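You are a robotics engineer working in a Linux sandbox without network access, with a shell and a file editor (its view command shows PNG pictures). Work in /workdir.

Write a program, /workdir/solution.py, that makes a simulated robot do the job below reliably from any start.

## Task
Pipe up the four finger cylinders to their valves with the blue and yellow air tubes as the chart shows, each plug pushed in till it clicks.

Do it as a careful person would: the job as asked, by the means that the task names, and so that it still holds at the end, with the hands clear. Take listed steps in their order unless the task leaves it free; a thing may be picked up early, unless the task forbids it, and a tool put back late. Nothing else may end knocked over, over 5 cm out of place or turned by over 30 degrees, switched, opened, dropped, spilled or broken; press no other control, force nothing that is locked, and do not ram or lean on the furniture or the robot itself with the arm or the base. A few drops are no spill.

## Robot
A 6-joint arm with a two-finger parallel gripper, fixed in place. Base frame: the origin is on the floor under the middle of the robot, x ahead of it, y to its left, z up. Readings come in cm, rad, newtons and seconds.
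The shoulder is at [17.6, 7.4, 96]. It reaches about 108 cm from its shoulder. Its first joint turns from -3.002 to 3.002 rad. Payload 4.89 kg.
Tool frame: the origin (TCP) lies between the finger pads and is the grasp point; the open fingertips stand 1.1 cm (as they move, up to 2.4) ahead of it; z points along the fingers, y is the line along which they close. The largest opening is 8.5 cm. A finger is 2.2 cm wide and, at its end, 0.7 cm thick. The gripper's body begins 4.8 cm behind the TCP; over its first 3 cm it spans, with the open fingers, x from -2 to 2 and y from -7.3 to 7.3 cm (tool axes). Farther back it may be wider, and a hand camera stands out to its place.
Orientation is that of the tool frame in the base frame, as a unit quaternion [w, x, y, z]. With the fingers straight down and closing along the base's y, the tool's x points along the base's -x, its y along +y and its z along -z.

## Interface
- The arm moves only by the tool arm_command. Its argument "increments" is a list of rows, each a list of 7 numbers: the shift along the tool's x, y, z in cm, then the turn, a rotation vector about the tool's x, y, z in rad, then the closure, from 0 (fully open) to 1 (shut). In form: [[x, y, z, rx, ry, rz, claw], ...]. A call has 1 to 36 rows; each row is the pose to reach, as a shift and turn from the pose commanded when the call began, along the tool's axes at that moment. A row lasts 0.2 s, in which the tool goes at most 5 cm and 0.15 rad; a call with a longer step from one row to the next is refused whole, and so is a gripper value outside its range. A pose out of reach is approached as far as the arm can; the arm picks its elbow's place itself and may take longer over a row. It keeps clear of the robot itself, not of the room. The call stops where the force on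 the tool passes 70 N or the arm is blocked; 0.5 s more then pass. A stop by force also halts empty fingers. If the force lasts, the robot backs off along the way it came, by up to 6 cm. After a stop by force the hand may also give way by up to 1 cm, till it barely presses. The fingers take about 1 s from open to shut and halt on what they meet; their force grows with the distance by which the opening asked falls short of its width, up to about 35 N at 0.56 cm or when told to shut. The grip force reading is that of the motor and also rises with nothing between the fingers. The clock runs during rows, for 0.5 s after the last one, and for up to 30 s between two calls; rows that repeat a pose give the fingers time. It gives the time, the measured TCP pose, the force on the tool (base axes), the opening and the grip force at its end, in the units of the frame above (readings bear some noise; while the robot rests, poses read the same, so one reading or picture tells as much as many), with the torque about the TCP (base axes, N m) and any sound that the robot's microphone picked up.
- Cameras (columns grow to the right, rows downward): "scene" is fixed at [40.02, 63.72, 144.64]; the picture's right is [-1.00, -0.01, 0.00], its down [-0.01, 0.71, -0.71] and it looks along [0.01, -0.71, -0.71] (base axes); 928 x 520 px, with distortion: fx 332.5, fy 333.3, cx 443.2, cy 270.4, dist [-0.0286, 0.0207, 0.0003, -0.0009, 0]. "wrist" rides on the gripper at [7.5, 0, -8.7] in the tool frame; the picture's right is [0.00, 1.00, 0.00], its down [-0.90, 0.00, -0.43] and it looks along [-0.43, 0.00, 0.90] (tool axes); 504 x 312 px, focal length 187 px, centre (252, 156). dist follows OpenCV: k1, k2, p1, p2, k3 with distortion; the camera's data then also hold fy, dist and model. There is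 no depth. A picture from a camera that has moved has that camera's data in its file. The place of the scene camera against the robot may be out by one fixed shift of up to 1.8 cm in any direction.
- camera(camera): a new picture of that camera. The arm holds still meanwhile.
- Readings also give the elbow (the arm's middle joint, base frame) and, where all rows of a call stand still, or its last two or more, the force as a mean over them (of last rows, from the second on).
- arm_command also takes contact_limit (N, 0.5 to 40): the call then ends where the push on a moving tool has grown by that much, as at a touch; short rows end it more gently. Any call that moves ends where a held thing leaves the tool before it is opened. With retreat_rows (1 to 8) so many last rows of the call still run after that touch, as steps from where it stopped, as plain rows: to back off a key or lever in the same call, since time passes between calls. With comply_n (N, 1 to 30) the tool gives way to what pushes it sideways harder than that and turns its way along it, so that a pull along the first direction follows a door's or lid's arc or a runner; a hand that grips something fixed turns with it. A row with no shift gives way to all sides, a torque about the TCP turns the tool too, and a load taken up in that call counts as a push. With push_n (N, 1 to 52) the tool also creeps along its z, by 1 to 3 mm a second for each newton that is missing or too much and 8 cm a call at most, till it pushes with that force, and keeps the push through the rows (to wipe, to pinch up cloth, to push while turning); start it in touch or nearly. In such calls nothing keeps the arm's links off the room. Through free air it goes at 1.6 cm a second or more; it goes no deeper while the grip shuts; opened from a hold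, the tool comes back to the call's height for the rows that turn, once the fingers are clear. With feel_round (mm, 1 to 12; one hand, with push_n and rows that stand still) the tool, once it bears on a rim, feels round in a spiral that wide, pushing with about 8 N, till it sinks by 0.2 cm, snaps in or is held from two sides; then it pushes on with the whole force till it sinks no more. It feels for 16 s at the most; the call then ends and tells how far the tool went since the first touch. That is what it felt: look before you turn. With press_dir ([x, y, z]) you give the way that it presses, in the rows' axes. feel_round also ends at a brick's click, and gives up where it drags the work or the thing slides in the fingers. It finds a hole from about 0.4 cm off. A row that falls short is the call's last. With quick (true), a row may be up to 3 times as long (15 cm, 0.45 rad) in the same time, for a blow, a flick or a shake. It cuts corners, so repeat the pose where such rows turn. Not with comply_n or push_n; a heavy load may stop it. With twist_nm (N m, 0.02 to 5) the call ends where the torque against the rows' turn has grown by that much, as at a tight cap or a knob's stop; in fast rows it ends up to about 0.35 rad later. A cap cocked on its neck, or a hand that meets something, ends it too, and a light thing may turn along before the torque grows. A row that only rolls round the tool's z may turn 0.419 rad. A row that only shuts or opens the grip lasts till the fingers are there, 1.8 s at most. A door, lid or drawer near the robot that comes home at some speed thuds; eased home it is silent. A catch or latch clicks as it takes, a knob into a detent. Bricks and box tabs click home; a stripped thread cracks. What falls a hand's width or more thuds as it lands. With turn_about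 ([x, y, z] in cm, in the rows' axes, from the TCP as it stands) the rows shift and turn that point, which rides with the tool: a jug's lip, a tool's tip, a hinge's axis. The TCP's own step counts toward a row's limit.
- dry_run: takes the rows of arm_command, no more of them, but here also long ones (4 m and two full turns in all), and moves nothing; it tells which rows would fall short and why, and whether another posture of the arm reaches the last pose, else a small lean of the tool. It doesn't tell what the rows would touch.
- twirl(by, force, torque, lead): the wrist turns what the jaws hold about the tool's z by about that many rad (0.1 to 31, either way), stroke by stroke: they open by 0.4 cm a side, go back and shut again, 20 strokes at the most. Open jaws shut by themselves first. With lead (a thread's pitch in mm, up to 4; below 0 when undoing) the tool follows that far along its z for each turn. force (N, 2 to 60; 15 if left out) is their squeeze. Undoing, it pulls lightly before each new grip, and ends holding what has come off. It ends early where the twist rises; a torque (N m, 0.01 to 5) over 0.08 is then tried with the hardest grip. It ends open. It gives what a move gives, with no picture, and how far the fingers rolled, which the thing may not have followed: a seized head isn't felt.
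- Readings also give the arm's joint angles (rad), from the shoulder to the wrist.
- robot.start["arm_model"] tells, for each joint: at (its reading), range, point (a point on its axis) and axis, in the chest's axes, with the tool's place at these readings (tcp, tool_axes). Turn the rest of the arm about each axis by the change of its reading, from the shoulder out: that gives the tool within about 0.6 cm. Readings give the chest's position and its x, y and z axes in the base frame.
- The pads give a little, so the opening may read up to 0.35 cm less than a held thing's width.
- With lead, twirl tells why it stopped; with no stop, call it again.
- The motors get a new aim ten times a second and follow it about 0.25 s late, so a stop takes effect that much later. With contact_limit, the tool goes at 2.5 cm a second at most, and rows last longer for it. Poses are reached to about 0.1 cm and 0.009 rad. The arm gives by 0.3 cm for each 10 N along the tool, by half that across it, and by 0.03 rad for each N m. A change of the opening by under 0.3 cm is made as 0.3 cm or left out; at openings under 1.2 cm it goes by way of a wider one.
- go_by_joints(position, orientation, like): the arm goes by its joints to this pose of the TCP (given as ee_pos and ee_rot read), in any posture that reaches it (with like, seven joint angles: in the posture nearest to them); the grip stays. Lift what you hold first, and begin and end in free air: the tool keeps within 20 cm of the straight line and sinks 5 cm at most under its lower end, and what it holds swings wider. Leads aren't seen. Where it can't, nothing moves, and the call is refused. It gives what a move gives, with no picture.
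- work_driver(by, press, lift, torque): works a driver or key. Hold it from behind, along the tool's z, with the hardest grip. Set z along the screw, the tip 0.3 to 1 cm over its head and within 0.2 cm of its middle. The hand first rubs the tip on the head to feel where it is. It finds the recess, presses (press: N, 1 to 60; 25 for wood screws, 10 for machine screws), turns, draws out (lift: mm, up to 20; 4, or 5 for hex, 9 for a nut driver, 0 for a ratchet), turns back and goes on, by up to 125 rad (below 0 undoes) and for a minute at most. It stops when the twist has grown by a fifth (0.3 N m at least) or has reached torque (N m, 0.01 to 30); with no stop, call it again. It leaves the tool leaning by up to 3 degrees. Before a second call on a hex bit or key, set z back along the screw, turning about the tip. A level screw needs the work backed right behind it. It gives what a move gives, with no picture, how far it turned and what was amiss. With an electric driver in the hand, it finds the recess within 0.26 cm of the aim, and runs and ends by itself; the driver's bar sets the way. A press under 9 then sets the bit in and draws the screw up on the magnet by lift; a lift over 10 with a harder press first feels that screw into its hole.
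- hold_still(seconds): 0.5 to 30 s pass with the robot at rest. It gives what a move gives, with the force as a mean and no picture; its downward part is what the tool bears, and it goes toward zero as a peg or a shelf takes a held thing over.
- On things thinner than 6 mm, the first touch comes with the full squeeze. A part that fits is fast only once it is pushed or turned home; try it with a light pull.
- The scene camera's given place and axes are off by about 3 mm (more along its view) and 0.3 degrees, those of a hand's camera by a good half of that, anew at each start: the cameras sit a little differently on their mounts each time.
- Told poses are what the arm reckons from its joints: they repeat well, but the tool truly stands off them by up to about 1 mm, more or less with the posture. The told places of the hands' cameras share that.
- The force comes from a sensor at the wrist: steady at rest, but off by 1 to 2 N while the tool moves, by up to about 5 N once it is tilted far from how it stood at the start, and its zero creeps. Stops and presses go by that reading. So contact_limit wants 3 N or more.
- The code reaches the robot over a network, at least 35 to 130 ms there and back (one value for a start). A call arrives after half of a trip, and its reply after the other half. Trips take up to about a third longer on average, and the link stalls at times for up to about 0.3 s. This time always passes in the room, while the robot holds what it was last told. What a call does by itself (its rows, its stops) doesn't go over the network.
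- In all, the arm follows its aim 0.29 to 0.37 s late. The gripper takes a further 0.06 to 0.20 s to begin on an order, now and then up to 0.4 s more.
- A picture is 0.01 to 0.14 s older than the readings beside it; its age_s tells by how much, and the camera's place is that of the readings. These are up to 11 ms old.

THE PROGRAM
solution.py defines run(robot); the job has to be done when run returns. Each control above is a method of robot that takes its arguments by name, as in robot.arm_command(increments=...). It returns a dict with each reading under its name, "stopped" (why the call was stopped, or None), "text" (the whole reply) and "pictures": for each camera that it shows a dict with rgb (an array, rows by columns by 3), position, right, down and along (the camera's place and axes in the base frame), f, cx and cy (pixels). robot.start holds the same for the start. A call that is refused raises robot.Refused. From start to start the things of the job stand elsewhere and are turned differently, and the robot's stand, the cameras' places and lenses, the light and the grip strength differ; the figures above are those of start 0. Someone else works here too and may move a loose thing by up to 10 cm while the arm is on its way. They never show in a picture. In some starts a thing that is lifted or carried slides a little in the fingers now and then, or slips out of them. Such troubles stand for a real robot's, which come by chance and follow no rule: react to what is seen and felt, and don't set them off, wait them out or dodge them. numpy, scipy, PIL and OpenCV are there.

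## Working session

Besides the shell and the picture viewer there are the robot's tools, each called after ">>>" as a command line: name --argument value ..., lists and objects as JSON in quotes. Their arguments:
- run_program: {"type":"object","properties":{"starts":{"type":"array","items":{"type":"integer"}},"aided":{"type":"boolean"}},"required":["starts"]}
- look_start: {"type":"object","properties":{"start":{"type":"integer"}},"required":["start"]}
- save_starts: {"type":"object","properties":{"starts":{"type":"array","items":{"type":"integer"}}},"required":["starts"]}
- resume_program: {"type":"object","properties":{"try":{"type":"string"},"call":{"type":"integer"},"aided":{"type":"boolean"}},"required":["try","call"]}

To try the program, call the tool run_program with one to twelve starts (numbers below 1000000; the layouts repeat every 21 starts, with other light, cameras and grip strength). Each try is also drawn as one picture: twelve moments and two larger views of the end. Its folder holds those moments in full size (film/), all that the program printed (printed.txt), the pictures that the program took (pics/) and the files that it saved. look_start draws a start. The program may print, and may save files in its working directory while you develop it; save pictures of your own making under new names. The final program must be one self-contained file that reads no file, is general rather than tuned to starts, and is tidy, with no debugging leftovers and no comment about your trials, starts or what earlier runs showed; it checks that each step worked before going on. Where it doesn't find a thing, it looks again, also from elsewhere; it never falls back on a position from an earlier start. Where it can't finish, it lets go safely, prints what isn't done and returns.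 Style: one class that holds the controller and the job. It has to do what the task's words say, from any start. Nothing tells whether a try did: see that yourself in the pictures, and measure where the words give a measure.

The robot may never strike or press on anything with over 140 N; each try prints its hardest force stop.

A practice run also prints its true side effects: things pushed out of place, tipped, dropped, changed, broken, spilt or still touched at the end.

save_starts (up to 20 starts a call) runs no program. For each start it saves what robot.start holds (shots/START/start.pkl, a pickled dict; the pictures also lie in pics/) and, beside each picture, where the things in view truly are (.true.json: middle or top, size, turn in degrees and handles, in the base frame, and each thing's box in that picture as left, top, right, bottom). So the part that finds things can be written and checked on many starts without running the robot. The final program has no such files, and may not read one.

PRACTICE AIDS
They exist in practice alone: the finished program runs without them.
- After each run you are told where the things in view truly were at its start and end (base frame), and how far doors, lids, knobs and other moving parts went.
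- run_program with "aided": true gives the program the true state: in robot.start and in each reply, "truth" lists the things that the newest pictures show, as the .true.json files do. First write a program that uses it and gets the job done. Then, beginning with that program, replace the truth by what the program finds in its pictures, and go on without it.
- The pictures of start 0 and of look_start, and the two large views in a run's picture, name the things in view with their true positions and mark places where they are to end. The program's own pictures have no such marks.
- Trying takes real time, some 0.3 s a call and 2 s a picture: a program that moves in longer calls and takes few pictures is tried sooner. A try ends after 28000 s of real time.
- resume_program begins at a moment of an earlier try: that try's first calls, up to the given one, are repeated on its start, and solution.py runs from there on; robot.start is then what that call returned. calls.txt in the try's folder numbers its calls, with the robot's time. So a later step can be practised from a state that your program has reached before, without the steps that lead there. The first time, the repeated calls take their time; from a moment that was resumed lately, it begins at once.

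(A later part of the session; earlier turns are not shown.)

```bash
cd /workdir; cat src/c_see.py | sed -n 261,490p
```

```text
                directions = rays(view, np.column_stack([columns, rows]))
                feet = view.position - middle - (directions @ (view.position - middle))[:, None] * directions
                parts.append(dict(directions=directions, feet=feet, moments=np.cross(feet, directions),
                                  blur=np.full(len(rows), 1.1 * project(view, middle)[1] / view.focal),
                                  blue=view.colour["blue"][rows, columns], warm=view.colour["yellow"][rows, columns],
                                  view=np.full(len(rows), index)))
        if not parts:
            return None
        patch = SimpleNamespace(**{key: np.concatenate([part[key] for part in parts]) for key in parts[0]})
        near = sum(plug_cover(patch, np.zeros((1, 3)), axis[None], 0.45))[0] > 0.08
        for other in others:
            if np.linalg.norm(other.middle - middle) < 7.0:
                near &= sum(plug_cover(patch, other.middle[None] - middle, other.axis[None], patch.blur))[0] < 0.15
        return SimpleNamespace(**{key: values[near].astype(np.float32) for key, values in vars(patch).items()})

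    @staticmethod
    def plug_misfit(patch, colour, shifts, axes):
        """What a plug at each of these poses leaves unexplained in a patch, and how much of it it covers."""
        plastic, brass = plug_cover(patch, shifts.astype(np.float32), axes.astype(np.float32), patch.blur)
        if colour == "blue":
            warmth = patch.warm - 0.8 * brass
            errors = (patch.blue - plastic) * (1.0 - 0.5 * patch.warm), 0.7 * warmth - 0.35 * np.maximum(warmth, 0.0)
            return np.stack(errors, 1), plastic + brass
        return ((patch.warm - plastic - 0.8 * brass) * (1.0 - 0.5 * patch.blue))[:, None], plastic + brass

    def fit_plug(self, views, colour, middle, axis, others=(), steadiness=(0.1, 0.1)):
        """Refine a plug's pose against the views; steadiness holds its place and its direction."""
        steps = np.vstack([np.zeros(5), 0.01 * np.eye(5)])
        for _ in range(2):
            patch = self.plug_patch(views, middle, axis, others)
            if patch is None or len(patch.view) < 20:
                return None
            sideways = frame(axis, np.roll(axis, 1) + (0.3, -0.5, 0.1))[:, :2].T

            def misfit(values):
                errors = self.plug_misfit(patch, colour, values[:, :3], unit(axis + values[:, 3:] @ sideways))[0]
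                return np.hstack([errors.reshape(len(values), -1), values * np.repeat(steadiness, (3, 2))])

            def slopes(values):
                errors = misfit(values + steps)
                return (errors[1:] - errors[0]).T / 0.01

            values = least_squares(lambda values: misfit(values[None])[0], np.zeros(5), slopes,
                                   x_scale=(1, 1, 1, 0.5, 0.5), max_nfev=12, ftol=1e-3, xtol=1e-3).x
            middle, axis = middle + values[:3], unit(axis + values[3:] @ sideways)
        errors, cover = self.plug_misfit(patch, colour, values[None, :3], axis[None])
        left, whole = (np.bincount(patch.view.astype(int), squares, len(views))
                       for squares in ((errors[0] ** 2).sum(axis=0), cover[0] ** 2))
        fits = 1.0 - (left + 1.0) / (whole + 1.0)
        return SimpleNamespace(colour=colour, port=None, middle=middle, axis=axis, seen=np.count_nonzero(whole > 8.0),
                               fit=fits @ (whole > 8.0) / max(np.count_nonzero(whole > 8.0), 1), last_fit=fits[-1])

    def guess_axes(self, views, colour, barrel):
        """Likely directions of a plug with its barrel here: colour on the parts, none beside them."""
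        axes = directions_around(300)
        score = np.zeros(len(axes))
        for view in views:
            aside = unit(np.cross(axes, barrel - view.position))

            def read(name, along, across):
                return sample(view.sure[name], project(view, barrel + along * axes + across * aside)[0])
            if self.sees(view, barrel[None])[1][0]:
                for along in (-0.6, 0.0, 0.6):
                    score += sum(read(colour, along, s * 0.45) - read(colour, along, s * 1.0) for s in (-1, 1)) / 3
                for along in (-1.6, -2.3, -3.0):
                    score += read(colour, along, 0.0) - sum(read(colour, along, s) for s in (-0.6, 0.6)) / 2
                score += read("yellow", 1.3, 0.0) + read("yellow", 2.1, 0.0) - read(colour, 3.6, 0.0) - read(colour, 4.2, 0.0)
        first = axes[score.argmax()]
        return [first, axes[np.where(axes @ first < 0.5, score, -np.inf).argmax()]]

    def facing(self, views, plug):
        """How much darker a yellow plug's brass stem shows than its boot; below zero where it faces the other way."""
        shades = []
        for view in views:
            pixels, visible = self.sees(view, plug.middle + np.outer((0.8, 1.1, 1.4, -2.1, -2.3, -2.5), plug.axis))
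            if plug.colour == "yellow" and visible.all() and np.linalg.norm(pixels[2] - pixels[5]) > 12.0:
                stem, boot = (sample(view.rgb[..., 0] + view.rgb[..., 1], pixels) + 10.0).reshape(2, 3).mean(axis=1)
                shades.append(np.log(boot / stem))
        return np.median(shades or [0.0])

    def plug_at(self, views, colour, barrel, axes, others):
        """The best plug that the views show with its barrel near here, starting from these directions, or None."""
        plugs = [self.fit_plug(views, colour, barrel + 0.85 * axis, axis, others) for axis in axes]
        plugs = [plug for plug in plugs if plug and plug.seen > 1 and plug.fit > 0.5]
        for plug in plugs:
            barrel = plug.middle - 0.85 * plug.axis
            behind = plug.middle - np.outer((2.3, 2.9, 3.5), plug.axis)
            plug.support = self.barrel_support(views, colour, barrel[None])[0]
            plug.score = plug.fit + 0.5 * plug.support + 0.15 * self.tube_evidence(views, colour, behind).mean()
            if not self.may_hold_plug(plug.middle[None])[0] or any(self.overlap(other, barrel) for other in others):
                plug.support = 0.0
        return max((plug for plug in plugs if plug.support > 0.5), key=lambda plug: plug.score, default=None)

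    def barrel_places(self, views, colour):
        """Points where two views agree on a barrel and the others don't object, with how well they all agree."""
        sights = [(view.position, rays(view, self.barrel_spots(view, colour))) for view in views]
        places = [np.zeros((0, 3))]
        for (one, first), (two, second) in combinations(sights, 2):
            normals = np.cross(first[:, None], second)
            sines = np.linalg.norm(normals, axis=-1)
            i, j = np.nonzero((sines > 0.1) & (np.abs(normals @ (two - one)) < 0.7 * sines))
            runs = (np.cross(two - one, second[j]) * normals[i, j]).sum(axis=1) / sines[i, j] ** 2
            places.append(one + runs[:, None] * first[i])
        places = np.vstack(places)
        places = places[self.may_hold_plug(places)]
        return [(support, colour, place) for support, place in zip(self.barrel_support(views, colour, places), places)
                if support > 0.55]

    def find_plugs(self, views):
        """The loose plugs that two views or more show."""
        plugs, tried = [], []
        places = self.barrel_places(views, "blue") + self.barrel_places(views, "yellow")
        for _, colour, barrel in sorted(places, key=lambda place: -place[0]):
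            if all(np.linalg.norm(barrel - place) > 0.7 for place in tried) and not any(self.overlap(p, barrel) for p in plugs):
                tried.append(barrel)
                plugs += filter(None, [self.plug_at(views, colour, barrel, self.guess_axes(views, colour, barrel), plugs)])
        for k, plug in enumerate(plugs):
            others = plugs[:k] + plugs[k + 1:]
            if any(np.linalg.norm(other.middle - plug.middle) < 4.0 for other in others):
                barrel = plug.middle - 0.85 * plug.axis
                plugs[k] = self.plug_at(views, plug.colour, barrel, (plug.axis, -plug.axis), others) or plug
        return plugs

    def rest_on_table(self, plug, tolerance):
        """Set a plug that is about on the table exactly on it, and level where it is about level."""
        flat = np.hypot(*plug.axis[:2])
        lowest = min(plug.middle[2] + along * plug.axis[2] - radius * flat for along, radius in (STEM[1:], (0.55, 0.7), BARREL[::2]))
        if abs(lowest - TABLE + 0.1) < 0.35 and self.table_distance(plug.middle[None] - UP * 3.0)[0] < 0.0:
            if abs(plug.axis[2]) < tolerance:
                plug.middle[2], plug.axis = TABLE + PLUG_WIDTH / 2, level(plug.axis)
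            else:
                plug.middle[2] += max(TABLE - lowest, 0.0)

    @staticmethod
    def overlap(plug, point):
        along = np.clip((point - plug.middle) @ plug.axis, -1.7, 1.5)
        return np.linalg.norm(point - plug.middle - along * plug.axis) < 1.0

    def may_hold_plug(self, points):
        """Whether a loose plug's middle can be at these points: in free air, off the chart and the filled ports."""
        over_ports = self.from_plate([PORTS[port] + up * UP for port in self.filled for up in (2.0, 3.2, 4.4)] + [-9.0 * UP])
        return ((self.block_distance(points) > 0.25) & (self.chart_distance(points) > 0.5)
                & (self.table_distance(points) > 0.2) & (np.abs(points[:, 2] - TABLE - 7.0) < 14.0)
                & (cdist(points, over_ports).min(axis=1) > 1.3))

    def tube_evidence(self, views, colour, points):
        """How well the views agree that a tube passes these points, from -1 through 0 for unseen to 1."""
        votes = np.zeros(len(points))
        for view in views:
            pixels, visible = self.sees(view, points)
            votes += visible * sample(view.votes[colour], pixels)
        return np.tanh(votes / 2.5)

    def trace(self, views, plug):
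        """Follow the tube from a plug's back for its length; give the likeliest ways there are at each step."""
        fan = np.array([(0.0, 0.0)] + [bend * heading(2 * np.pi * (k + bend) / count)[:2]
                                       for bend, count in ((0.13, 6), (0.3, 8), (0.55, 10), (0.85, 10)) for k in range(count)])
        steps = [SimpleNamespace(points=(plug.middle - TIP * plug.axis)[None], directions=-plug.axis[None],
                                 costs=np.zeros(1), parents=[0], evidence=np.ones(1))]
        for _ in range(round(TUBE_LENGTH / TUBE_STEP)):
            last = steps[-1]
            one = unit(np.cross(last.directions, self.random.normal(size=3)))
            turned = unit(last.directions[:, None] + fan @ np.stack([one, np.cross(last.directions, one)], 1)).reshape(-1, 3)
            parents = np.repeat(np.arange(len(one)), len(fan))
            ahead = last.points[parents] + TUBE_STEP * turned
            evidence = self.tube_evidence(views, plug.colour, ahead) if len(steps) > 1 else (turned @ -plug.axis) ** 9
            costs = last.costs[parents] + 1.0 - evidence + np.tile(0.9 * (fan ** 2).sum(axis=1), len(one))
            costs += 3.0 * np.maximum(0.05 - self.table_distance(ahead), 0.0)
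            order, kept = np.argsort(costs), []
            for size, spread in ((0.3, 0.5), (0.9, 1.2)):
                cells = np.round(np.column_stack([ahead[order] / size, turned[order] / spread])).astype(int)
                kept = np.union1d(kept, order[np.sort(np.unique(cells @ 37 ** np.arange(6), return_index=True)[1])][:50])
            kept = kept.astype(int)
            inside = -np.minimum(self.block_distance(ahead[kept]), self.chart_distance(ahead[kept]))
            steps.append(SimpleNamespace(points=ahead[kept], directions=turned[kept], parents=parents[kept],
                                         costs=costs[kept] + 3.0 * np.maximum(inside, 0.0), evidence=evidence[kept]))
        return steps

    @staticmethod
    def retrace(steps, index):
        """The points of the way that ends at this one of the last step, each with its evidence."""
        path = []
        for step in reversed(steps):
            path.append((*step.points[index], step.evidence[index]))
            index = step.parents[index]
        return np.array(path[::-1])

    def join(self, one, two):
        """The best tube of full length that two traces make where they meet: its cost and its points."""
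        best = (np.inf,)
        for short in (0, 2, 4, 6, 8, 10, 12, 14):
            for k in range(1, len(one) - short - 1, 2):
                first, second = one[k], two[-1 - k - short]
                costs = (first.costs[:, None] + second.costs + 2.5 * cdist(first.points, second.points)
                         + 5.0 * (1.0 + first.directions @ second.directions.T) + 1.5 * short)
                best = min(best, (costs.min(), k, len(two) - k - short, *np.unravel_index(costs.argmin(), costs.shape)))
        cost, k, rest, i, j = best
        path = np.vstack([self.retrace(one[:k + 1], i), self.retrace(two[:rest], j)[-2::-1]])[:, :3]
        doubled = np.triu(cdist(path, path) < 0.55, 3).any(axis=1).sum()
        return cost + 2.0 * max(doubled - 2, 0), path

    # ------------------------------------------------------------------ distances

    def blocks(self):
        """The plate's parts and the plugs that are in."""
        return BLOCKS + [(x - 0.7, x + 0.7, y, 0.7, z + 2.75, None) for x, y, z in map(PORTS.get, self.filled)]

    def block_distance(self, points):
        """Distance to the plate's parts and the plugs that are in; below zero inside them."""
        low, high, middle, half, top = np.array([block[:5] for block in self.blocks()]).T
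        x, y, z = (c[:, None] for c in self.to_plate(points).T)
        gaps = np.maximum(low - x, x - high), np.abs(y - middle) - half, z - top
        outside = np.sqrt(sum(np.maximum(gap, 0.0) ** 2 for gap in gaps))
        return (outside + np.minimum(np.maximum(np.maximum(gaps[0], gaps[1]), gaps[2]), 0.0)).min(axis=1)

    def hidden_by_plate(self, camera, point):
        line = point + np.arange(1.0, 14.0, 0.4)[:, None] * unit(camera - point)
        return self.block_distance(line).min() < 0.0

    def chart_distance(self, points):
        """Distance to the chart and the stand behind it."""
        across, rising, behind = ((points - self.chart_corner) @ self.chart_axes.T).T
        gaps = np.stack([np.abs(across - CHART_SIZE[0] / 2) - CHART_SIZE[0] / 2, rising - CHART_SIZE[1], -behind])
        return np.linalg.norm(np.maximum(gaps, 0.0), axis=0) + np.minimum(gaps.max(axis=0), 0.0)
```

```bash
cd /workdir; cat src/d_plan.py
```

```text
    def table_distance(self, points):
        """Distance to the table and to the walls round it."""
        x, y, z = self.to_plate(points).T
        front = np.maximum(TABLE_FRONT - x, 0.0)
        table = np.where(front > 0.0, np.hypot(front, np.maximum(z, 0.0)), z)
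        return np.minimum(table, np.minimum(TABLE_BACK - x, TABLE_SIDE - np.abs(y)))

    def clearance(self, position, axes, opening, held=None):
        """How far hand and arm stay from all that is fixed; below zero where the pose can't be taken."""
        arm = posture(position, axes)
        if arm is None:
            return -np.inf
        balls = hand_balls(opening)
        points = position + balls[:, :3] @ axes.T
        radii = balls[:, 3] + 0.5 * ramp(-balls[:, 2], 0.0, 6.0)
        links = np.vstack([np.linspace(arm.wrist, arm.knuckle, 3),
                           np.linspace(arm.knuckle - 12.7 * arm.across, arm.elbow, 8), arm.knuckle - 6.0 * arm.across])
        points, radii = np.vstack([points, links]), np.append(radii, np.full(len(links), 7.5))
        if held is not None and held.width == PLUG_WIDTH:
            plug = position + (held.middle + np.array([[-1.2], [0.0], [1.6]]) * held.axis) @ axes.T
            points, radii = np.vstack([points, plug]), np.append(radii, (0.5, 0.5, 0.25))
        gaps = np.minimum(self.table_distance(points), self.chart_distance(points) - 2.0) - radii
        low = points[:, 2] - radii < TABLE + 13.0
        return min(gaps.min(), (self.block_distance(points[low]) - radii[low]).min(initial=np.inf))

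    def clutter(self, without=None):
        """Points along the tubes and loose plugs, with their radii, but for a stretch that is to be gripped."""
        tubes = np.vstack([np.zeros((0, 3)), *self.strays.values(), *(plug.tube for plug in self.plugs)])
        parts = [np.column_stack([plug.middle + np.array([[-1.3], [-0.7], [0.0], [0.8], [1.6]]) * plug.axis,
                                  (0.7, 0.7, 0.7, 0.3, 0.3)]) for plug in self.plugs if plug.port is None]
        points = np.vstack([np.column_stack([tubes, np.full(len(tubes), 0.2)]), *parts])
        return points if without is None else points[cdist(points[:, :3], without).min(axis=1) > 0.75]

    def among_arches(self, position, axes, opening):
        """Whether the hand reaches into the room over the plate that the tubes' arches may take."""
        balls = hand_balls(opening)
        gaps = np.abs(self.to_plate(position + balls[:, :3] @ axes.T) - (-2.0, 0.0, 0.0)) - (18.0, 20.0, ARCH_HEIGHT)
        return bool(self.filled) and bool((gaps.max(axis=1) < balls[:, 3]).any())

    def crossed(self, plug):
        """Whether another tube lies over, under or against a plug's tube."""
        ends = [end for end in (plug, plug.mate) if end]
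        tube = np.vstack([end.tube for end in ends] + [end.middle for end in ends])
        others = [other.tube for other in self.plugs if not any(other is end for end in ends)]
        return cdist(tube, np.vstack([np.zeros((0, 3)), *self.strays.values(), *others])).min(initial=np.inf) < 1.1

    @staticmethod
    def brush(position, axes, balls, clutter):
        """How deep, in sum, tubes and loose plugs would reach into the hand."""
        local = (clutter[:, :3] - position) @ axes
        near = (np.abs(local - (2.0, 0.0, -13.0)) < (10.0, 9.0, 19.0)).all(axis=1)
        gaps = (cdist(local[near], balls[:, :3]) - balls[:, 3]).min(axis=1) - clutter[near, 3]
        return float((np.maximum(0.3 - gaps, 0.0) * (clutter[near, 3] / 0.2) ** 1.5).sum())

    # ------------------------------------------------------------------ plans

    def sketch_ways(self, position, axes):
        """Ways to a pose, as corner poses: straight, or up, across and down, rolling either way round."""
        tilt = unit(np.cross(self.axes[:, 2], axes[:, 2])) * angle_between(self.axes[:, 2], axes[:, 2])
        roll = Rotation.from_matrix((turn(tilt) @ self.axes).T @ axes).as_rotvec()[2]
        start, end = posture(self.position, self.axes, 0.08), posture(position, axes)
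        if start is not None and end is not None:
            roll += 2 * np.pi * np.round((end.joints[5] - start.joints[5] - roll) / (2 * np.pi))
        for height, inward in product((0.0, 10.0, 15.0, 20.0, 25.0, 30.0, 36.0), (0.0, 6.0, 13.0)):
            first, last = (p + UP * max(TABLE + height - p[2], 0.0) - inward * level(p - ARM_BASE)
                           for p in (self.position, position))
            if 0.0 < height <= min(self.position[2], position[2]) - TABLE:
                continue
            across = [(first + share * (last - first), turn(share * tilt) @ self.axes @ turn(share * roll * UP))
                      for share in np.linspace(0.0, 1.0, 2 + int(abs(roll) / 0.8))]
            yield [(self.position, self.axes)] + across + [(position, axes)]

    def plan_way(self, position, axes, anchor=None):
        """The way to a pose that is shortest and keeps best off the work, and within a tube's reach of its anchor."""
        def length(corners):
            return np.linalg.norm(np.diff([corner[0] for corner in corners], axis=0), axis=1).sum()

        opening = self.held.width if self.held else self.opening
        clutter, best = self.clutter(), None
        ends = [self.clearance(*pose, opening, self.held) for pose in ((self.position, self.axes), (position, axes))]
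        for corners in sorted(self.sketch_ways(position, axes), key=length):
            way = SimpleNamespace(cost=0.05 * length(corners), poses=[], risks=[])
            if best is not None and way.cost > best.cost:
                break
            for start, end in zip(corners, corners[1:]):
                if np.linalg.norm(end[0] - start[0]) + np.abs(end[1] - start[1]).max() > 1e-3:
                    way.poses += between(start, end, 2.5 if self.opening == 0.0 else 4.0, 0.125)
            for pose in way.poses:
                away = [np.linalg.norm(pose[0] - p) for p in (self.position, position)]
                wanted = min(2.5, *(max(gap, 0.0) + 0.3 * distance for gap, distance in zip(ends, away)))
                gap = self.clearance(*pose, opening, self.held)
                brush = self.brush(*pose, hand_balls(opening) + (0, 0, 0, min(1.5, 0.2 * min(away))), clutter)
                snag = self.among_arches(*pose, opening)
                way.risks.append(snag or brush > 0.0)
                way.cost += 0.1 * brush + 0.3 * snag + 2.0 * max(wanted - gap, 0.0) if gap > 0.4 * wanted - 0.1 else np.inf
                if anchor is not None:
                    way.cost += max(np.linalg.norm(pose[0] - anchor) - (TUBE_LENGTH - 8.0), 0.0)
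                if way.cost >= (np.inf if best is None else best.cost):
                    break
            else:
                best = way
        return best

    def view_poses(self, target, offset, yaw):
        """A few poses that show a place from as near the wished offset and yaw as the hand may come."""
        reach, clutter = np.linalg.norm(offset), self.clutter()
        directions = np.vstack([unit(offset), directions_around(400)[:130]])
        wishes = [(3.0 * angle_between(direction, offset) + 2.0 * (scale - 1.0) + 0.25 * abs(swing), direction, scale, swing)
                  for direction in directions if direction @ offset > 0.6 * reach
                  for scale in (1.0, 1.15, 1.35, 1.7) for swing in (0.0, 0.6, -0.6, 1.2, -1.2, 1.9, -1.9, 2.6, -2.6)]
        balls, found = hand_balls(self.opening) + (0, 0, 0, 1.5), 0
        for _, direction, scale, swing in sorted(wishes, key=lambda wish: wish[0]):
            camera = target + direction * reach * scale
            position, axes = aimed(camera, -direction, yaw + swing, 0.24)
            if (self.clearance(position, axes, self.opening) > 2.0 and self.brush(position, axes, balls, clutter) == 0.0
                    and not self.hidden_by_plate(camera, target)):
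                yield position, axes
                found += 1
                if found == 3:
                    return

    def holding_at(self, point):
        """The tool pose, turned as little as may be, that has the held thing at this point, or None."""
        for swing in np.vstack([np.zeros(3), *(angle * directions_around(20) for angle in (0.3, 0.6, 0.9, 1.3))]):
            axes = turn(swing) @ self.axes
            position = point - axes @ self.held.middle
            if axes[2, 2] < -0.4 and self.clearance(position, axes, self.held.width, self.held) > 2.5:
                return position, axes
        return None

    @staticmethod
    def grip_on(slant, depth, side=1.0, width=PLUG_WIDTH):
        """A plug or tube in the tool frame: slanting from the fingers, and this deep behind the pads' corner."""
        axis = np.array([side * np.sin(slant), 0.0, np.cos(slant)])
        outward = np.array([-side * np.cos(slant), 0.0, np.sin(slant)])
        corners = np.array([(x, 0.0, fingertip(PLUG_WIDTH)) for x in (-1.1, 1.1)])
        along = (corners @ axis).max() - 0.1 - 0.6 * abs(np.cos(slant))
        if width == TUBE_WIDTH:
            along = corners[(corners @ outward).argmax()] @ axis
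        middle = along * axis + ((corners @ outward).max() - depth) * outward
        return SimpleNamespace(middle=middle, axis=axis, width=width, lead=0.0)

    @staticmethod
    def pose_for(held, middle, axis, toward):
        """The tool pose that puts a held plug there, with the fingers pointing toward a side of it."""
        axes = frame(axis, toward) @ frame(held.axis, UP).T
        return middle - axes @ held.middle, axes

    def grips(self, plug, slants, sides=(1.0,), skews=(0.0,)):
        """The ways to grip a plug where it lies, with what each costs."""
        clutter = self.clutter(np.vstack([plug.middle + np.arange(-2.0, 2.1, 0.5)[:, None] * plug.axis, plug.tube[:5]]))
        balls = np.vstack([hand_balls(PICK_OPENING), [(0.0, y, 1.3, 0.9) for y in (-0.7, 0.7)]])
        grips = []
        for slant, side, skew, roll in product(slants, sides, skews, np.radians(np.arange(-180, 180, 12))):
            axis = turn(skew * UP) @ plug.axis
            toward = turn(roll * axis) @ frame(axis, (0.01, 0.0, -1.0))[:, 0]
            if (axis * np.cos(slant) + toward * np.sin(slant))[2] > -0.4:
                continue
            for depth in (1.0, 0.8, 0.58, 0.45):
                held = self.grip_on(slant, depth, side)
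                position, axes = self.pose_for(held, plug.middle, axis, toward)
                gap = min(self.clearance(position, axes, opening) for opening in (PLUG_WIDTH, PICK_OPENING))
                if gap > (0.3 if depth > 0.6 else 0.18) or gap == -np.inf:
                    break
            way_in = [position - back * axes[:, 2] for back in (1.5, 3.0, 5.0)]
            if gap < 0.18 or min(self.clearance(p, axes, PICK_OPENING) for p in way_in) < 0.25:
                continue
            cost = 2.0 * max(0.8 - depth, 0.0) ** 2 + 5.0 * max(0.58 - depth, 0.0) + 0.7 * abs(axes[2, 1]) + 2.0 * abs(skew)
            cost += 0.5 * self.brush(position, axes, balls, clutter) + 0.2 * self.brush(way_in[1], axes, balls, clutter)
            grips.append(SimpleNamespace(position=position, axes=axes, held=held, cost=cost + self.whim(), plug=plug))
        return grips

    def pinches(self, tube, lead=TIP):
        """The ways to pinch a stretch of tube that begins so far behind its plug, with what each costs."""
        balls = np.vstack([hand_balls(RELEASE_OPENING), [(0.0, y, 1.3, 0.9) for y in (-0.7, 0.7)]])
        pinches = []
        for k in range(3, len(tube) - 2, 2):
            point, clutter = tube[k], self.clutter(tube[max(k - 4, 0):k + 5])
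            lying = point[2] < TABLE + 0.6
            if lying:
                point = np.array([*point[:2], TABLE + 0.5])
            for slant, skew, roll in product(np.radians((30, 45, 65, 90, 115, 135, 150)), (0.0, 0.4, -0.4),
                                             (0.0,) if lying else (0.0, 0.6, -0.6)):
                axis = turn(skew * UP) @ unit((tube[k - 1] - tube[k + 1]) * (1.0, 1.0, not lying))
                toward = turn(roll * axis) @ frame(axis, (0.01, 0.0, -1.0))[:, 0]
                for side in (1.0, -1.0):
                    held = self.grip_on(slant, 0.2 if lying else 0.55, side, TUBE_WIDTH)
                    held.lead = lead + k * TUBE_STEP
                    position, axes = self.pose_for(held, point, axis, toward)
                    if axes[2, 2] < -0.4 and all(self.clearance(position + shift, axes, RELEASE_OPENING) > 0.2
                                                 for shift in (0.0, 2.0 * UP, 2.0 * UP - 4.0 * axes[:, 2])):
                        cost = 0.5 * self.brush(position, axes, balls, clutter) + 2.0 * abs(skew) + abs(roll) + 0.04 * k
                        cost += 1.0 + axes[2, 2] + self.whim()
                        pinches.append(SimpleNamespace(position=position, axes=axes, held=held, lying=lying, cost=cost))
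        return pinches

    def whim(self):
        """A chance cost that grows with the setbacks, so that a plan that failed is not made again and again."""
        return self.random.uniform(0.0, 0.5 * min(self.setbacks, 4))

    def stands(self, held, port, anchor):
        """The ways to stand a held plug in a port with its tube leading away to the anchor, best first."""
        middle = self.from_plate(PORTS[port]) + (TIP - SEAT_DEPTH) * UP
        clutter, stands = self.clutter(), []
        for yaw in np.radians(np.arange(0, 360, 15)):
            position, axes = self.pose_for(held, middle, -UP, heading(yaw))
            places = [position, position + 3.5 * UP, position - 6.0 * axes[:, 2]]
            gap = min(self.clearance(p, axes, RELEASE_OPENING) for p in places)
            pivot = middle - UP
            rocked = [(pivot + swing @ (position + 0.5 * UP - pivot), swing @ axes)
                      for swing in turn(np.outer((-0.17, 0.17), axes[:, 1]))]
            if gap > 0.1 and min(self.clearance(*pose, PLUG_WIDTH) for pose in rocked) > 0.0:
                cost = 0.15 * sum(self.brush(p, axes, hand_balls(RELEASE_OPENING), clutter) for p in places)
                cost += 0.5 * (1.0 + heading(yaw) @ self.plate_axes[:, :2] @ unit(PORTS[port][:2] * (1.0, 3.0)))
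                astride = ramp(heading(yaw) @ level(middle - anchor), -0.1, 0.8)
                cost += astride * (2.0 if self.partner[port] in self.filled else 0.7)
                stands.append(SimpleNamespace(yaw=yaw, cost=cost))
        return sorted(stands, key=lambda stand: stand.cost)

    def plan_plug(self, plug, port):
        """The best grip on a plug from which it can be stood in a port, or None."""
        best = None
        for slant in np.radians((40, 34, 46, 28, 52, 58, 64, 70)):
            awkwardness = 8.0 * (slant - np.radians(40)) ** 2
            grips = self.grips(plug, [slant]) if best is None or awkwardness < best.cost else []
            if grips:
                grip = min(grips, key=lambda grip: grip.cost)
                stands = self.stands(grip.held, port, plug.mate.middle if plug.mate else plug.tube[-1])
                if stands:
                    grip.cost += stands[0].cost + awkwardness
                    if best is None or grip.cost < best.cost:
                        best = grip
        return best
```

```bash
cd /workdir; sed -n 1,270p src/e_job.py
```

```text
    # ------------------------------------------------------------------ looking round

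    def find_work(self):
        """Find the plate and the chart, and give the chart's connections."""
        for place in ((62.0, -8.0, 114.0), (54.0, 8.0, 116.0), (58.0, -24.0, 112.0), (70.0, -4.0, 112.0)):
            self.glide(np.array(place), frame(-UP, -heading(0.0)))
            if self.find_plate(self.picture()) > 0.6:
                break
        else:
            raise Setback("the plate was not found")
        self.chart_corner, self.chart_axes = self.chart_frame(*self.from_plate([22.0, 0.0, 0.0])[:2], 0.0)
        for aside in (0.0, 12.0, -12.0, 5.0):
            view = self.look_at(self.from_plate([26.0, aside, 4.0]), (-28.0, 0.0, 28.0))
            if view is not None and self.find_chart(view) > 0.55:
                connections, margin = self.read_chart(view)
                if margin > 0.08:
                    break
        else:
            raise Setback("the chart could not be read")
        views = []
        for offset, yaw in (((-8, 13, 22), -1.4), ((-14, 0, 21), 0.0), ((-8, -13, 22), 1.2), ((-2, 0, 24), 0.0),
                            ((-12, 8, 18), -0.5), ((-12, -8, 18), 0.5), ((-18, 0, 16), 0.0)):
            views.append(self.look_at(self.from_plate([-5.0, 0.0, 7.0]), offset, yaw))
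            views = [view for view in views if view is not None]
            if len(views) > 3:
                count, error = self.calibrate(views)
                if count >= 20 and error < 0.5:
                    return connections
        raise Setback("the ports were not found")

    def explore(self, views, points, count):
        """Add pictures to the views, each from where it shows most that they leave open about these points."""
        def sight(view, visible):
            offsets = points - view.position
            return unit(offsets), visible * np.minimum(1000.0 / (offsets ** 2).sum(axis=1), 1.0)

        self.opening = FULL_OPENING
        poses, sights = [], []
        for _ in range(1200):
            target = points[self.random.integers(len(points), size=5)].mean(axis=0)
            direction = unit(self.random.uniform(-0.8, 0.8, 3) * (1, 1, 0) - UP)
            camera = target - self.random.uniform(26.0, 44.0) * direction
            position, axes = aimed(camera, direction, self.random.uniform(-1.8, 1.8), 0.15)
            if (position[2] > TABLE + 19.0 and axes[2, 2] < -0.6 and not self.among_arches(position, axes, FULL_OPENING)
                    and self.clearance(position, axes, FULL_OPENING) > 3.0):
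                view = SimpleNamespace(position=camera, axes=CAMERA_AXES @ axes.T, focal=self.open_view.focal, centre=self.open_view.centre)
                poses.append((position, axes))
                sights.append(sight(view, sample(self.open_view.free, project(view, points)[0])))
        if not poses:
            return
        directions, gains = map(np.array, zip(*sights))
        known, wanted = 0, len(views) + count
        for _ in range(2 * count):
            for view in views[known:]:
                direction, shown = sight(view, self.sees(view, points, 1.6)[1])
                gains *= 1.0 - shown * (0.35 + 0.6 * np.exp(15.0 * ((directions * direction).sum(axis=-1) - 1.0)))
            known = len(views)
            efforts = [np.linalg.norm(position - self.position) / 20.0 + np.linalg.norm(axes - self.axes) for position, axes in poses]
            best = np.argmax(gains.sum(axis=1) / (6.0 + np.array(efforts)))
            gains[best] = 0.0
            try:
                self.travel(*poses[best])
            except Setback:
                continue
            views.append(self.situate(self.picture()))
            if len(views) == wanted:
                return

    def zone(self, side):
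        """Points that stand for one side of the table and the room over the plate."""
        table = product(np.arange(-21, 22, 6), (19, 23, 27, 32, 38, 45), (0.7,))
        over = product(np.arange(-15, 20, 6), (-10, -3, 3, 8, 13), (5.0, 13.0))
        return self.from_plate(np.array([*table, *over]) * (1, side, 1))

    def follow_tube(self, views, plug):
        """Trace a plug's tube, and note it as far as the views bear it out."""
        plug.steps, plug.mate, plug.margin = self.trace(views, plug), None, 0.0
        path = self.retrace(plug.steps, plug.steps[-1].costs.argmin())
        lost = np.nonzero(ndimage.uniform_filter1d(path[:, 3], 7) < 0.25)[0]
        plug.tube = path[:max(lost[0], 2) if len(lost) else None, :3]

    def take_stock(self, views):
        """Find the loose plugs, follow each tube, and pair the plugs that share one."""
        plugs = [self.seated_plug(port) for port in self.filled] + self.find_plugs(views)
        for plug in plugs:
            self.follow_tube(views, plug)
        self.pair(plugs)
        for plug in [plug for plug in plugs if plug.margin < 10.0 and plug.fit > 0.7 and len(plug.tube) == len(plug.steps)]:
            axis = unit(plug.tube[-1] - plug.tube[-4])
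            barrel = plug.tube[-1] + 1.1 * axis
            rivals = [other for other in plugs if other.port is None and other.margin < 10.0 and other is not plug
                      and other.colour == plug.colour and np.linalg.norm(other.middle - barrel) < 2.5]
            others = [other for other in plugs if not any(other is rival for rival in rivals)]
            found = self.plug_at(views, plug.colour, barrel, [axis], others)
            if found:
                self.follow_tube(views, found)
                plugs = others + [found]
                self.pair(plugs)
        self.plugs = [plug for plug in plugs if plug.mate or (plug.fit > 0.7 and (plug.port or plug.seen > 2))]
        for plug in self.plugs:
            if plug.mate:
                plug.tube = plug.half
            if plug.port is None:
                self.rest_on_table(plug, 0.17)
        self.find_strays(views)

    def find_strays(self, views):
        """Note where tubes lie on the table that none of the known plugs accounts for."""
        across = np.arange(18.2, 52.0, 0.3)
        table = self.from_plate(np.stack(np.meshgrid(np.arange(-23.0, 24.0, 0.3), [*across, *-across], 0.3), -1).reshape(-1, 3))
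        self.strays = {}
        known = self.clutter()[:, :3]
        for colour in ("blue", "yellow"):
            points = table[self.tube_evidence(views, colour, table) > 0.8]
            points = points[cdist(points, known).min(axis=1, initial=np.inf) > 1.3]
            self.strays[colour] = points[np.unique(np.round(points / TUBE_STEP), axis=0, return_index=True)[1]]

    def stretches(self, views, colour):
        """The plainest straight pieces of the stray tubes of a colour."""
        fan = np.array([np.outer(np.linspace(-2.4, 2.4, 7), heading(a)) for a in np.arange(18) * np.pi / 18])
        stretches = []
        for point in self.strays[colour]:
            scores = self.tube_evidence(views, colour, (point + fan).reshape(-1, 3)).reshape(len(fan), -1).mean(axis=1)
            stretches.append((scores.max() - scores.mean(), point + fan[scores.argmax()]))
        return [tube for score, tube in sorted(stretches, key=lambda stretch: -stretch[0])[:8] if score > 0.6]

    def seated_plug(self, port):
        return SimpleNamespace(colour=port[1], port=port, axis=-UP, fit=1.0,
                               middle=self.from_plate(PORTS[port]) + (TIP - SEAT_DEPTH) * UP)

    def pair(self, plugs):
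        """Pair the plugs in the way that explains most, and tell each by how much its mate beats any other choice."""
        links = {(i, j): self.join(plugs[i].steps, plugs[j].steps) for i, j in combinations(range(len(plugs)), 2)
                 if self.may_pair(plugs[i], plugs[j])}

        @lru_cache(maxsize=None)
        def cheapest(rest, banned=None):
            if not rest:
                return 0.0, ()
            cost, pairs = cheapest(rest[1:], banned)
            options = [(cost + 40.0 * ramp(plugs[rest[0]].fit, 0.52, 0.78) - 10.0, pairs)]
            for pair in ((rest[0], other) for other in rest[1:]):
                if pair in links and pair != banned and links[pair][0] < 60.0:
                    cost, pairs = cheapest(tuple(k for k in rest if k not in pair), banned)
                    options.append((cost + links[pair][0], (pair, *pairs)))
            return min(options)

        for plug in plugs:
            plug.mate, plug.margin = None, 0.0
        for colour in ("blue", "yellow"):
            members = tuple(k for k, plug in enumerate(plugs) if plug.colour == colour)
            total, pairs = cheapest(members)
            for i, j in pairs:
                path = links[i, j][1]
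                plugs[i].mate, plugs[j].mate = plugs[j], plugs[i]
                plugs[i].half, plugs[j].half = path[:len(path) // 2 + 1], path[:len(path) // 2:-1]
                plugs[i].margin = plugs[j].margin = cheapest(members, (i, j))[0] - total

    def may_pair(self, one, two):
        """Whether two plugs can be on one tube, by their colour, their distance and the ports that they are in."""
        partners = [self.partner[plug.port] for plug in (one, two) if plug.port]
        if len(partners) == 2:
            return partners[0] == two.port
        return (one.colour == two.colour and not any(port in self.filled for port in partners)
                and np.linalg.norm(one.middle - two.middle) < TUBE_LENGTH + 2.0)

    def inspect(self, plug):
        """Look at a plug closely from both its sides and refine its pose; give the views."""
        self.opening = PICK_OPENING
        aside = unit(np.cross(plug.axis, UP) + (0.0, 0.01, 0.0))
        above = unit(UP - 0.7 * plug.axis * plug.axis[2])
        sides = sorted((-1.0, 1.0), key=lambda side: -side * aside @ self.position)
        views = [self.look_at(plug.middle, 19.0 * unit(above + 0.6 * side * aside)) for side in sides]
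        views = [self.situate(view) for view in views if view is not None]
        if len(views) < 2:
            raise Setback("the plug can't be seen closely")
        self.refit(plug, views)
        return views

    def refit(self, plug, views):
        """Refine a plug's pose, and make sure that the newest view still shows it."""
        others = [other for other in self.plugs if other is not plug and other.port is None]
        fitted = self.fit_plug(views, plug.colour, plug.middle, plug.axis, others, (0.5, 0.5))
        if fitted is None or fitted.seen < 2 or fitted.fit < 0.62 or fitted.last_fit < 0.5:
            raise Setback("the plug is no longer where it was seen")
        plug.middle, plug.axis = fitted.middle, fitted.axis
        self.rest_on_table(plug, 0.08)

    def check_ports(self):
        """Look at the filled ports, and strike off those where no barrel shows."""
        self.checked, views, doubtful = len(self.sounds), [], self.filled
        for _ in range(3):
            if doubtful:
                barrels = self.from_plate([PORTS[port] + 1.7 * UP for port in doubtful])
                self.explore(views, barrels, 3)
                shown = {colour: dict(zip(doubtful, self.barrel_support(views, colour, barrels, 1.6))) for colour in ("blue", "yellow")}
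                doubtful = [port for port in doubtful if shown[port[1]][port] < 0.6]
        self.filled = [port for port in self.filled if port not in doubtful or shown["blue"][port] + shown["yellow"][port] > 0.45]

    # ------------------------------------------------------------------ handling plugs

    def pick(self, grip, views):
        """Take a plug by its barrel and lift it."""
        plug, axes = grip.plug, grip.axes
        self.travel(grip.position - 5.0 * axes[:, 2], axes)
        planned_axis = plug.axis
        self.refit(plug, views + [self.situate(self.picture())])
        axes = turn(np.cross(planned_axis, plug.axis)) @ axes
        position = plug.middle - axes @ grip.held.middle
        self.settle(position - 3.0 * axes[:, 2], axes)
        if self.glide(position, axes, 0.5, 6.0):
            self.glide(position, axes, 0.25, 9.0)
        if np.linalg.norm(position - self.position) > 0.45:
            raise Setback("the fingers met something beside the plug")
        self.set_grip(0.0)
        if abs(self.width - PLUG_WIDTH) > 0.2:
            raise Setback("the fingers did not close on the plug's barrel")
        self.take(plug, SimpleNamespace(colour=plug.colour, middle=(plug.middle - self.position) @ self.axes * (1, 0, 1),
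                                        axis=unit(plug.axis @ self.axes * (1, 0, 1)), width=PLUG_WIDTH, lead=0.0))
        self.check_hold()
        self.glide(self.position + 1.5 * unit(UP - self.axes[:, 2]), step=0.5, limit=10.0)

    def pinch(self, grip, plug):
        """Take a tube between the fingertips, feeling for the table where it lies on it, and lift it."""
        self.opening = RELEASE_OPENING
        self.travel(grip.position + 2.0 * UP - 4.0 * grip.axes[:, 2], grip.axes)
        self.glide(grip.position + 1.0 * UP, grip.axes, 1.0, 6.0)
        rest = self.force
        self.glide(grip.position - 0.9 * grip.lying * UP, grip.axes, 0.15, 3.0)
        if np.linalg.norm(grip.position - self.position) > 0.9:
            raise Setback("the fingers met something beside the tube")
        self.relieve(rest, 1.0)
        self.set_grip(0.0)
        if not 0.1 < self.width < 1.0:
            raise Setback("the fingers did not close on the tube")
        self.take(plug, grip.held)
        self.glide(self.position + 1.5 * UP, step=0.5, limit=10.0)

    def take(self, plug, held):
        """Note what the hand holds; its tube no longer counts as being in the way."""
        self.held = held
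        self.plugs = [other for other in self.plugs if plug is None or (other is not plug and other.mate is not plug)]

    def check_hold(self):
        """Make sure that the plug is in the fingers, and see how it sits there."""
        if abs(self.width - PLUG_WIDTH) > 0.2:
            raise Setback("the plug has left the fingers")
        view = self.picture()
        view.range = np.full(view.free.shape, 500.0)
        return self.fit_plug([view], self.held.colour, self.position + self.axes @ self.held.middle,
                             self.axes @ self.held.axis, (), (8.0, 15.0))

    def let_go(self):
        self.set_grip(RELEASE_OPENING)
        self.held = None
        self.back_off(9.0)
        self.rise()

    def tip(self):
        """The held plug's tip in the tool frame."""
        return self.held.middle + TIP * self.held.axis

    def depth_in(self, port):
        return (self.from_plate(PORTS[port]) - self.position - self.axes @ self.tip())[2]

    def heard(self, sound, since):
        return any(sound in text for text in self.sounds[since:])

    def relieve(self, rest, keep=0.0):
        """Shift the hand till it presses no more sideways, and downward with only this force."""
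```

```bash
cd /workdir; sed -n 271,520p src/e_job.py
```

```text
        load = self.force - rest - keep * UP
        self.command([[*np.clip(load * (0.025, 0.025, 0.035), -0.8, 0.8) @ self.axes, 0.0, 0.0, 0.0]] * 2)

    def enter(self, port, yaw, shift):
        """Lower the held plug's stem into a port's mouth; give the force and torque at rest, or None."""
        middle = self.from_plate(PORTS[port]) + (TIP + 0.35) * UP + shift
        position, axes = self.pose_for(self.held, middle, -UP, heading(yaw))
        if self.glide(position, axes, 0.5, 8.0):
            return None
        self.settle(position, axes)
        rest = self.force, self.torque
        self.glide(self.position - 1.3 * UP, step=0.15, limit=5.0)
        if self.depth_in(port) < 0.4:
            self.command([np.zeros(6)] * 3, push_n=7.0 + max(rest[0][2], 0.0) / 2, feel_round=3.0, press_dir=-UP @ self.axes)
        return rest if 0.25 < self.depth_in(port) < SEAT_DEPTH else None

    def push_home(self, port, rest):
        """Push the stem in, rocking the plug about it till it is in line and snaps; tell whether it did."""
        since, angle, wrong = len(self.sounds), 0.0, set()
        self.relieve(rest[0], max((self.force - rest[0])[2], 0.0))
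        for goal in np.radians((0, 0, 3.5, -3.5, 0, 7, 3.5, -3.5, -7, 10.5, 7, -7, -10.5, 14, -14)):
            if np.sign(goal) in wrong and abs(goal) > 0.07:
                continue
            count = int(abs(goal - angle) / 0.02) + 1
            rows = [(0, 0, 0, 0, (goal - angle) * min(k / count, 1.0), 0) for k in range(1, count + 5)]
            pivot = self.tip() + 0.35 * UP @ self.axes
            self.command(rows, push_n=19.0 + rest[0][2], press_dir=-UP @ self.axes, turn_about=pivot)
            angle = goal
            if self.heard("snap", since):
                return True
            moment = (self.torque - rest[1] - np.cross(self.axes @ pivot, self.force - rest[0])) @ self.axes[:, 1]
            if moment * np.sign(goal) < -22.0:
                wrong.add(np.sign(goal))
            if self.depth_in(port) > SEAT_DEPTH + 0.5:
                break
        return False

    def plug_in(self, port, anchor):
        """Carry the held plug to a port and push it in till it snaps."""
        stands = self.stands(self.held, port, anchor)
        if not stands:
            raise Setback("the hand can't stand the plug in its port")
        yaw = stands[0].yaw
        above = self.from_plate(PORTS[port]) + (TIP + 2.0) * UP
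        self.travel(*self.pose_for(self.held, above, -UP, heading(yaw)), anchor)
        for shift in (0.0, 0.0, -0.4, 0.4):
            self.check_hold()
            rest = self.enter(port, yaw, shift * heading(yaw))
            if rest is not None and self.push_home(port, rest):
                self.filled.append(port)
                self.relieve(rest[0])
                self.let_go()
                return
            self.glide(self.position + 2.5 * UP, step=0.5)
            self.glide(*self.pose_for(self.held, above, -UP, heading(yaw)), 1.0, 10.0)
        raise Setback("the plug did not snap in")

    def hoist(self, side, goal):
        """Lift the held tube clear of the others, and set its loose end down on a free spot near a goal; give the spot."""
        point = (self.position + self.axes @ self.held.middle) * (1, 1, 0) + (TABLE + HOIST_HEIGHT) * UP
        top = next(filter(None, (self.holding_at(point - inward * level(point - ARM_BASE)) for inward in (0.0, 5.0, 10.0, 18.0))), None)
        if top is None:
            raise Setback("the tube can't be lifted clear")
        self.travel(*top)
        spots = self.from_plate(list(product(np.arange(-12.0, 11.0, 2.0), side * np.arange(27.0, 38.0, 2.0), (0.7,))))
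        room = cdist(spots, self.clutter()[:, :3]).min(axis=1, initial=7.0)
        costs = 0.4 * np.maximum(np.linalg.norm(spots - goal, axis=1) - 22.0, 0.0) - room + 0.05 * np.linalg.norm(spots - ARM_BASE, axis=1)
        for spot in spots[np.argsort(costs)]:
            over = spot + 3.0 * (self.axes @ self.held.axis) * (1, 1, 0)
            high = self.holding_at(over + HOIST_HEIGHT * UP)
            if high:
                self.travel(*high)
                self.travel(*self.holding_at(over + 27.0 * UP + 6.0 * level(goal - spot)) or high)
                return spot
        raise Setback("there is no room to set the tube down")

    def lay_down(self, side, anchor):
        """Lay what the hand holds on a free spot beside the plate, with its plug pointing away from the anchor."""
        clutter, spots = self.clutter()[:, :3], []
        usual = self.grip_on(np.radians(45), 0.58)
        start, lead = self.axes @ self.held.axis, min(self.held.lead, 7.0)
        source = self.position if anchor is None else anchor
        for x, y, yaw in product(np.arange(-14.0, 11.0, 3.0), (22.0, 25.0, 28.0, 31.0, 34.0), np.radians(np.arange(0, 360, 20))):
            middle, axis = self.from_plate((x, side * y, self.held.width / 2 + 0.2)), heading(yaw)
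            plug, span = middle + lead * axis, np.linalg.norm(middle - source)
            x, y, _ = self.to_plate(plug)
            cost = 0.6 * (4.0 - cdist([plug, middle, middle - 3.0 * axis], clutter).min(initial=4.0))
            cost += 0.04 * abs(x + 6.0) + 0.3 * max(-15.0 - x, 0.0) + 0.3 * max(28.0 - abs(y), 0.0) + 0.2 * max(14.0 - span, 0.0)
            cost += 1.2 * angle_between(axis, level(middle - source)) + 0.3 * angle_between(axis, start)
            if anchor is not None:
                cost += max(span + self.held.lead - (TUBE_LENGTH - 6.0), 0.0)
            spots.append((cost + 0.5 * self.whim(), middle, axis, plug))
        for _, middle, axis, plug in sorted(spots, key=lambda spot: spot[0]):
            position, axes = self.pose_for(self.held, middle, axis, -UP)
            lift = max(0.25 - self.clearance(position, axes, RELEASE_OPENING), 0.0)
            handy = self.clearance(*self.pose_for(usual, plug + 3.0 * UP, axis, -UP), PICK_OPENING) > 2.5
            if lift < 1.0 and handy and self.plan_way(position + (lift + 2.0) * UP, axes, anchor):
                self.travel(position + (lift + 2.0) * UP, axes, anchor)
                self.glide(position + lift * UP, axes, 0.4, 5.0)
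                self.let_go()
                return
        raise Setback("there is no room to lay the plug down")

    def fetch(self, plugs, side, anchor):
        """Take one of these plugs, or its tube, in any way that it can be taken, and lay it down better."""
        def grips():
            return self.grips(plug, np.radians((35, 50, 65, 80, 100, 115, 130, 145)), (1.0, -1.0))

        plug = min(plugs, key=lambda plug: np.linalg.norm(plug.middle - ARM_BASE) + 4.0 * self.whim())
        tube = np.vstack([plug.tube, plug.mate.tube[::-1]]) if plug.mate else plug.tube
        tangled = anchor is None and (self.crossed(plug) or side * self.to_plate(plug.middle)[1] < 14.0)
        grip = self.best(grips() + self.pinches(tube[:28 if anchor is None else 16]))
        if grip.held.width == TUBE_WIDTH:
            self.pinch(grip, plug)
        else:
            views = self.inspect(plug)
            self.pick(self.best(grips()), views)
        self.lay_down(side, self.hoist(side, self.from_plate([0.0, 40.0 * side, 0.0])) if tangled else anchor)

    def draw_out(self, views, ports, side, anchor):
        """Pinch a tube whose plugs are out of sight, and lay it out where they will show."""
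        seated = next((plug for plug in self.plugs if plug.port in ports), None)
        if seated:
            self.pinch(self.best(self.pinches(seated.tube[:13:-1], TIP + TUBE_LENGTH - TUBE_STEP * len(seated.tube))), seated)
        else:
            self.pinch(self.best([grip for tube in self.stretches(views, ports[0][1]) for grip in self.pinches(tube)]), None)
            anchor = self.hoist(side, self.from_plate([0.0, 40.0 * side, 0.0]))
        self.lay_down(side, anchor)

    @staticmethod
    def best(grips):
        if not grips:
            raise Setback("neither its plug nor its tube can be gripped")
        return min(grips, key=lambda grip: grip.cost)

    # ------------------------------------------------------------------ the job

    @staticmethod
    def order(connections):
        """The tubes as pairs of ports, the outer port first, in an order that keeps the hand's way free."""
        return [tuple(sorted([(valve, colour), (connections[valve], colour)], key=lambda port: -abs(PORTS[port][1])))
                for valve in "1243" for colour in ("yellow", "blue")]

    def search(self, ports, side):
        """Look for loose plugs that may go into the next empty one of a tube's ports; give them and the views."""
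        views, points, colour = [], self.zone(side), ports[0][1]
        begun = [port for port in self.filled if port[1] == colour and self.partner[port] not in self.filled]
        for count, margin in ((6, 12.0), (3, 10.0), (3, 8.0), (5, 0.0)):
            self.explore(views, points, count)
            self.take_stock(views)
            loose = [plug for plug in self.plugs if plug.port is None and plug.colour == colour]
            if any(port in begun for port in ports):
                plugs = [plug for plug in loose if plug.mate and plug.mate.port in ports and plug.margin > margin]
            else:
                plugs = [plug for plug in loose if (plug.mate.port is None if plug.mate else margin < 10.0 and not begun)
                         and plug.fit > 0.65 and (margin < 10.0 or side * self.to_plate(plug.middle)[1] > 0.0)]
            if plugs:
                break
            doubts = [plug.tube for plug in self.plugs if plug.colour == colour and plug.margin < 12.0
                      and (plug.port is None or plug.port in ports)]
            doubts = np.vstack([self.strays[colour], *doubts])
            points = np.vstack([self.zone(side), self.zone(-side)])
            if len(doubts) and margin > 8.0:
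                points = self.random.choice(doubts, 100) + self.random.uniform(-4.0, 4.0, (100, 3)) * (1, 1, 0)
        return plugs, views

    def advance(self, ports):
        """Take one step towards having a tube in these two ports."""
        port = next(port for port in ports if port not in self.filled)
        side, mouth = np.sign(sum(PORTS[port][1] for port in ports)) or 1.0, self.from_plate(PORTS[port])
        anchor = next((self.from_plate(PORTS[other]) + 4.0 * UP for other in ports if other in self.filled), None)
        plugs, views = self.search(ports, side)
        sure = [plug for plug in plugs if anchor is None or plug.margin > 8.0 - 2.0 * self.setbacks]
        grips = [grip for grip in (self.plan_plug(plug, port) for plug in sure) if grip and self.setbacks % 3 < 2]
        grip = min(grips, key=lambda grip: grip.cost + 0.15 * np.linalg.norm(grip.plug.middle - mouth), default=None)
        try:
            if grip:
                plugs = [grip.plug]
                views = self.inspect(grip.plug)
                grip = self.plan_plug(grip.plug, port)
            if grip:
                mate = grip.plug.mate
                handy = mate and not self.crossed(grip.plug) and np.linalg.norm(mate.middle - mouth) < 27.0
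                self.pick(grip, views)
                if anchor is None:
                    anchor = mate.middle if handy else self.hoist(side, mouth)
                self.plug_in(port, anchor)
            elif plugs:
                self.fetch(plugs, side, anchor)
            else:
                self.draw_out(views, ports, side, anchor)
        finally:
            self.free_hand(side, anchor)

    def free_hand(self, side, anchor):
        """Leave the hand empty and clear of the work."""
        try:
            if self.held and self.width > 0.1:
                self.lay_down(side, anchor)
        finally:
            if self.opening != RELEASE_OPENING:
                self.let_go()

    def pipe(self, tubes):
        """Work at the tubes till all are in, finishing those begun first and putting off one that keeps failing."""
        tries = dict.fromkeys(tubes, 0)
        while todo := [ports for ports in self.undone(tubes) if tries[ports] < 18]:
            ports = min(todo, key=lambda ports: (tries[ports] // 9, set(ports).isdisjoint(self.filled)))
            tries[ports] += 1
            count = len(self.filled)
            try:
                self.advance(ports)
            except Setback as setback:
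                self.report(ports, setback)
            self.setbacks = 0 if len(self.filled) > count else self.setbacks + 1
            if self.heard("pop", self.checked) or not self.undone(tubes):
                self.check_ports()

    def undone(self, tubes):
        return [ports for ports in tubes if not set(ports) <= set(self.filled)]

    @staticmethod
    def report(ports, setback):
        print(f"{ports[0][1]} tube {ports[0][0]} to {ports[1][0]}: {setback}")

    def run(self):
        try:
            tubes = self.order(self.find_work())
        except Setback as setback:
            print(f"No tube is in: {setback}")
            return
        self.partner = {port: other for ports in tubes for port, other in permutations(ports)}
        self.pipe(tubes)
        for ports in self.undone(tubes):
            self.report(ports, "not done")


def run(robot):
    Piper(robot).run()
```

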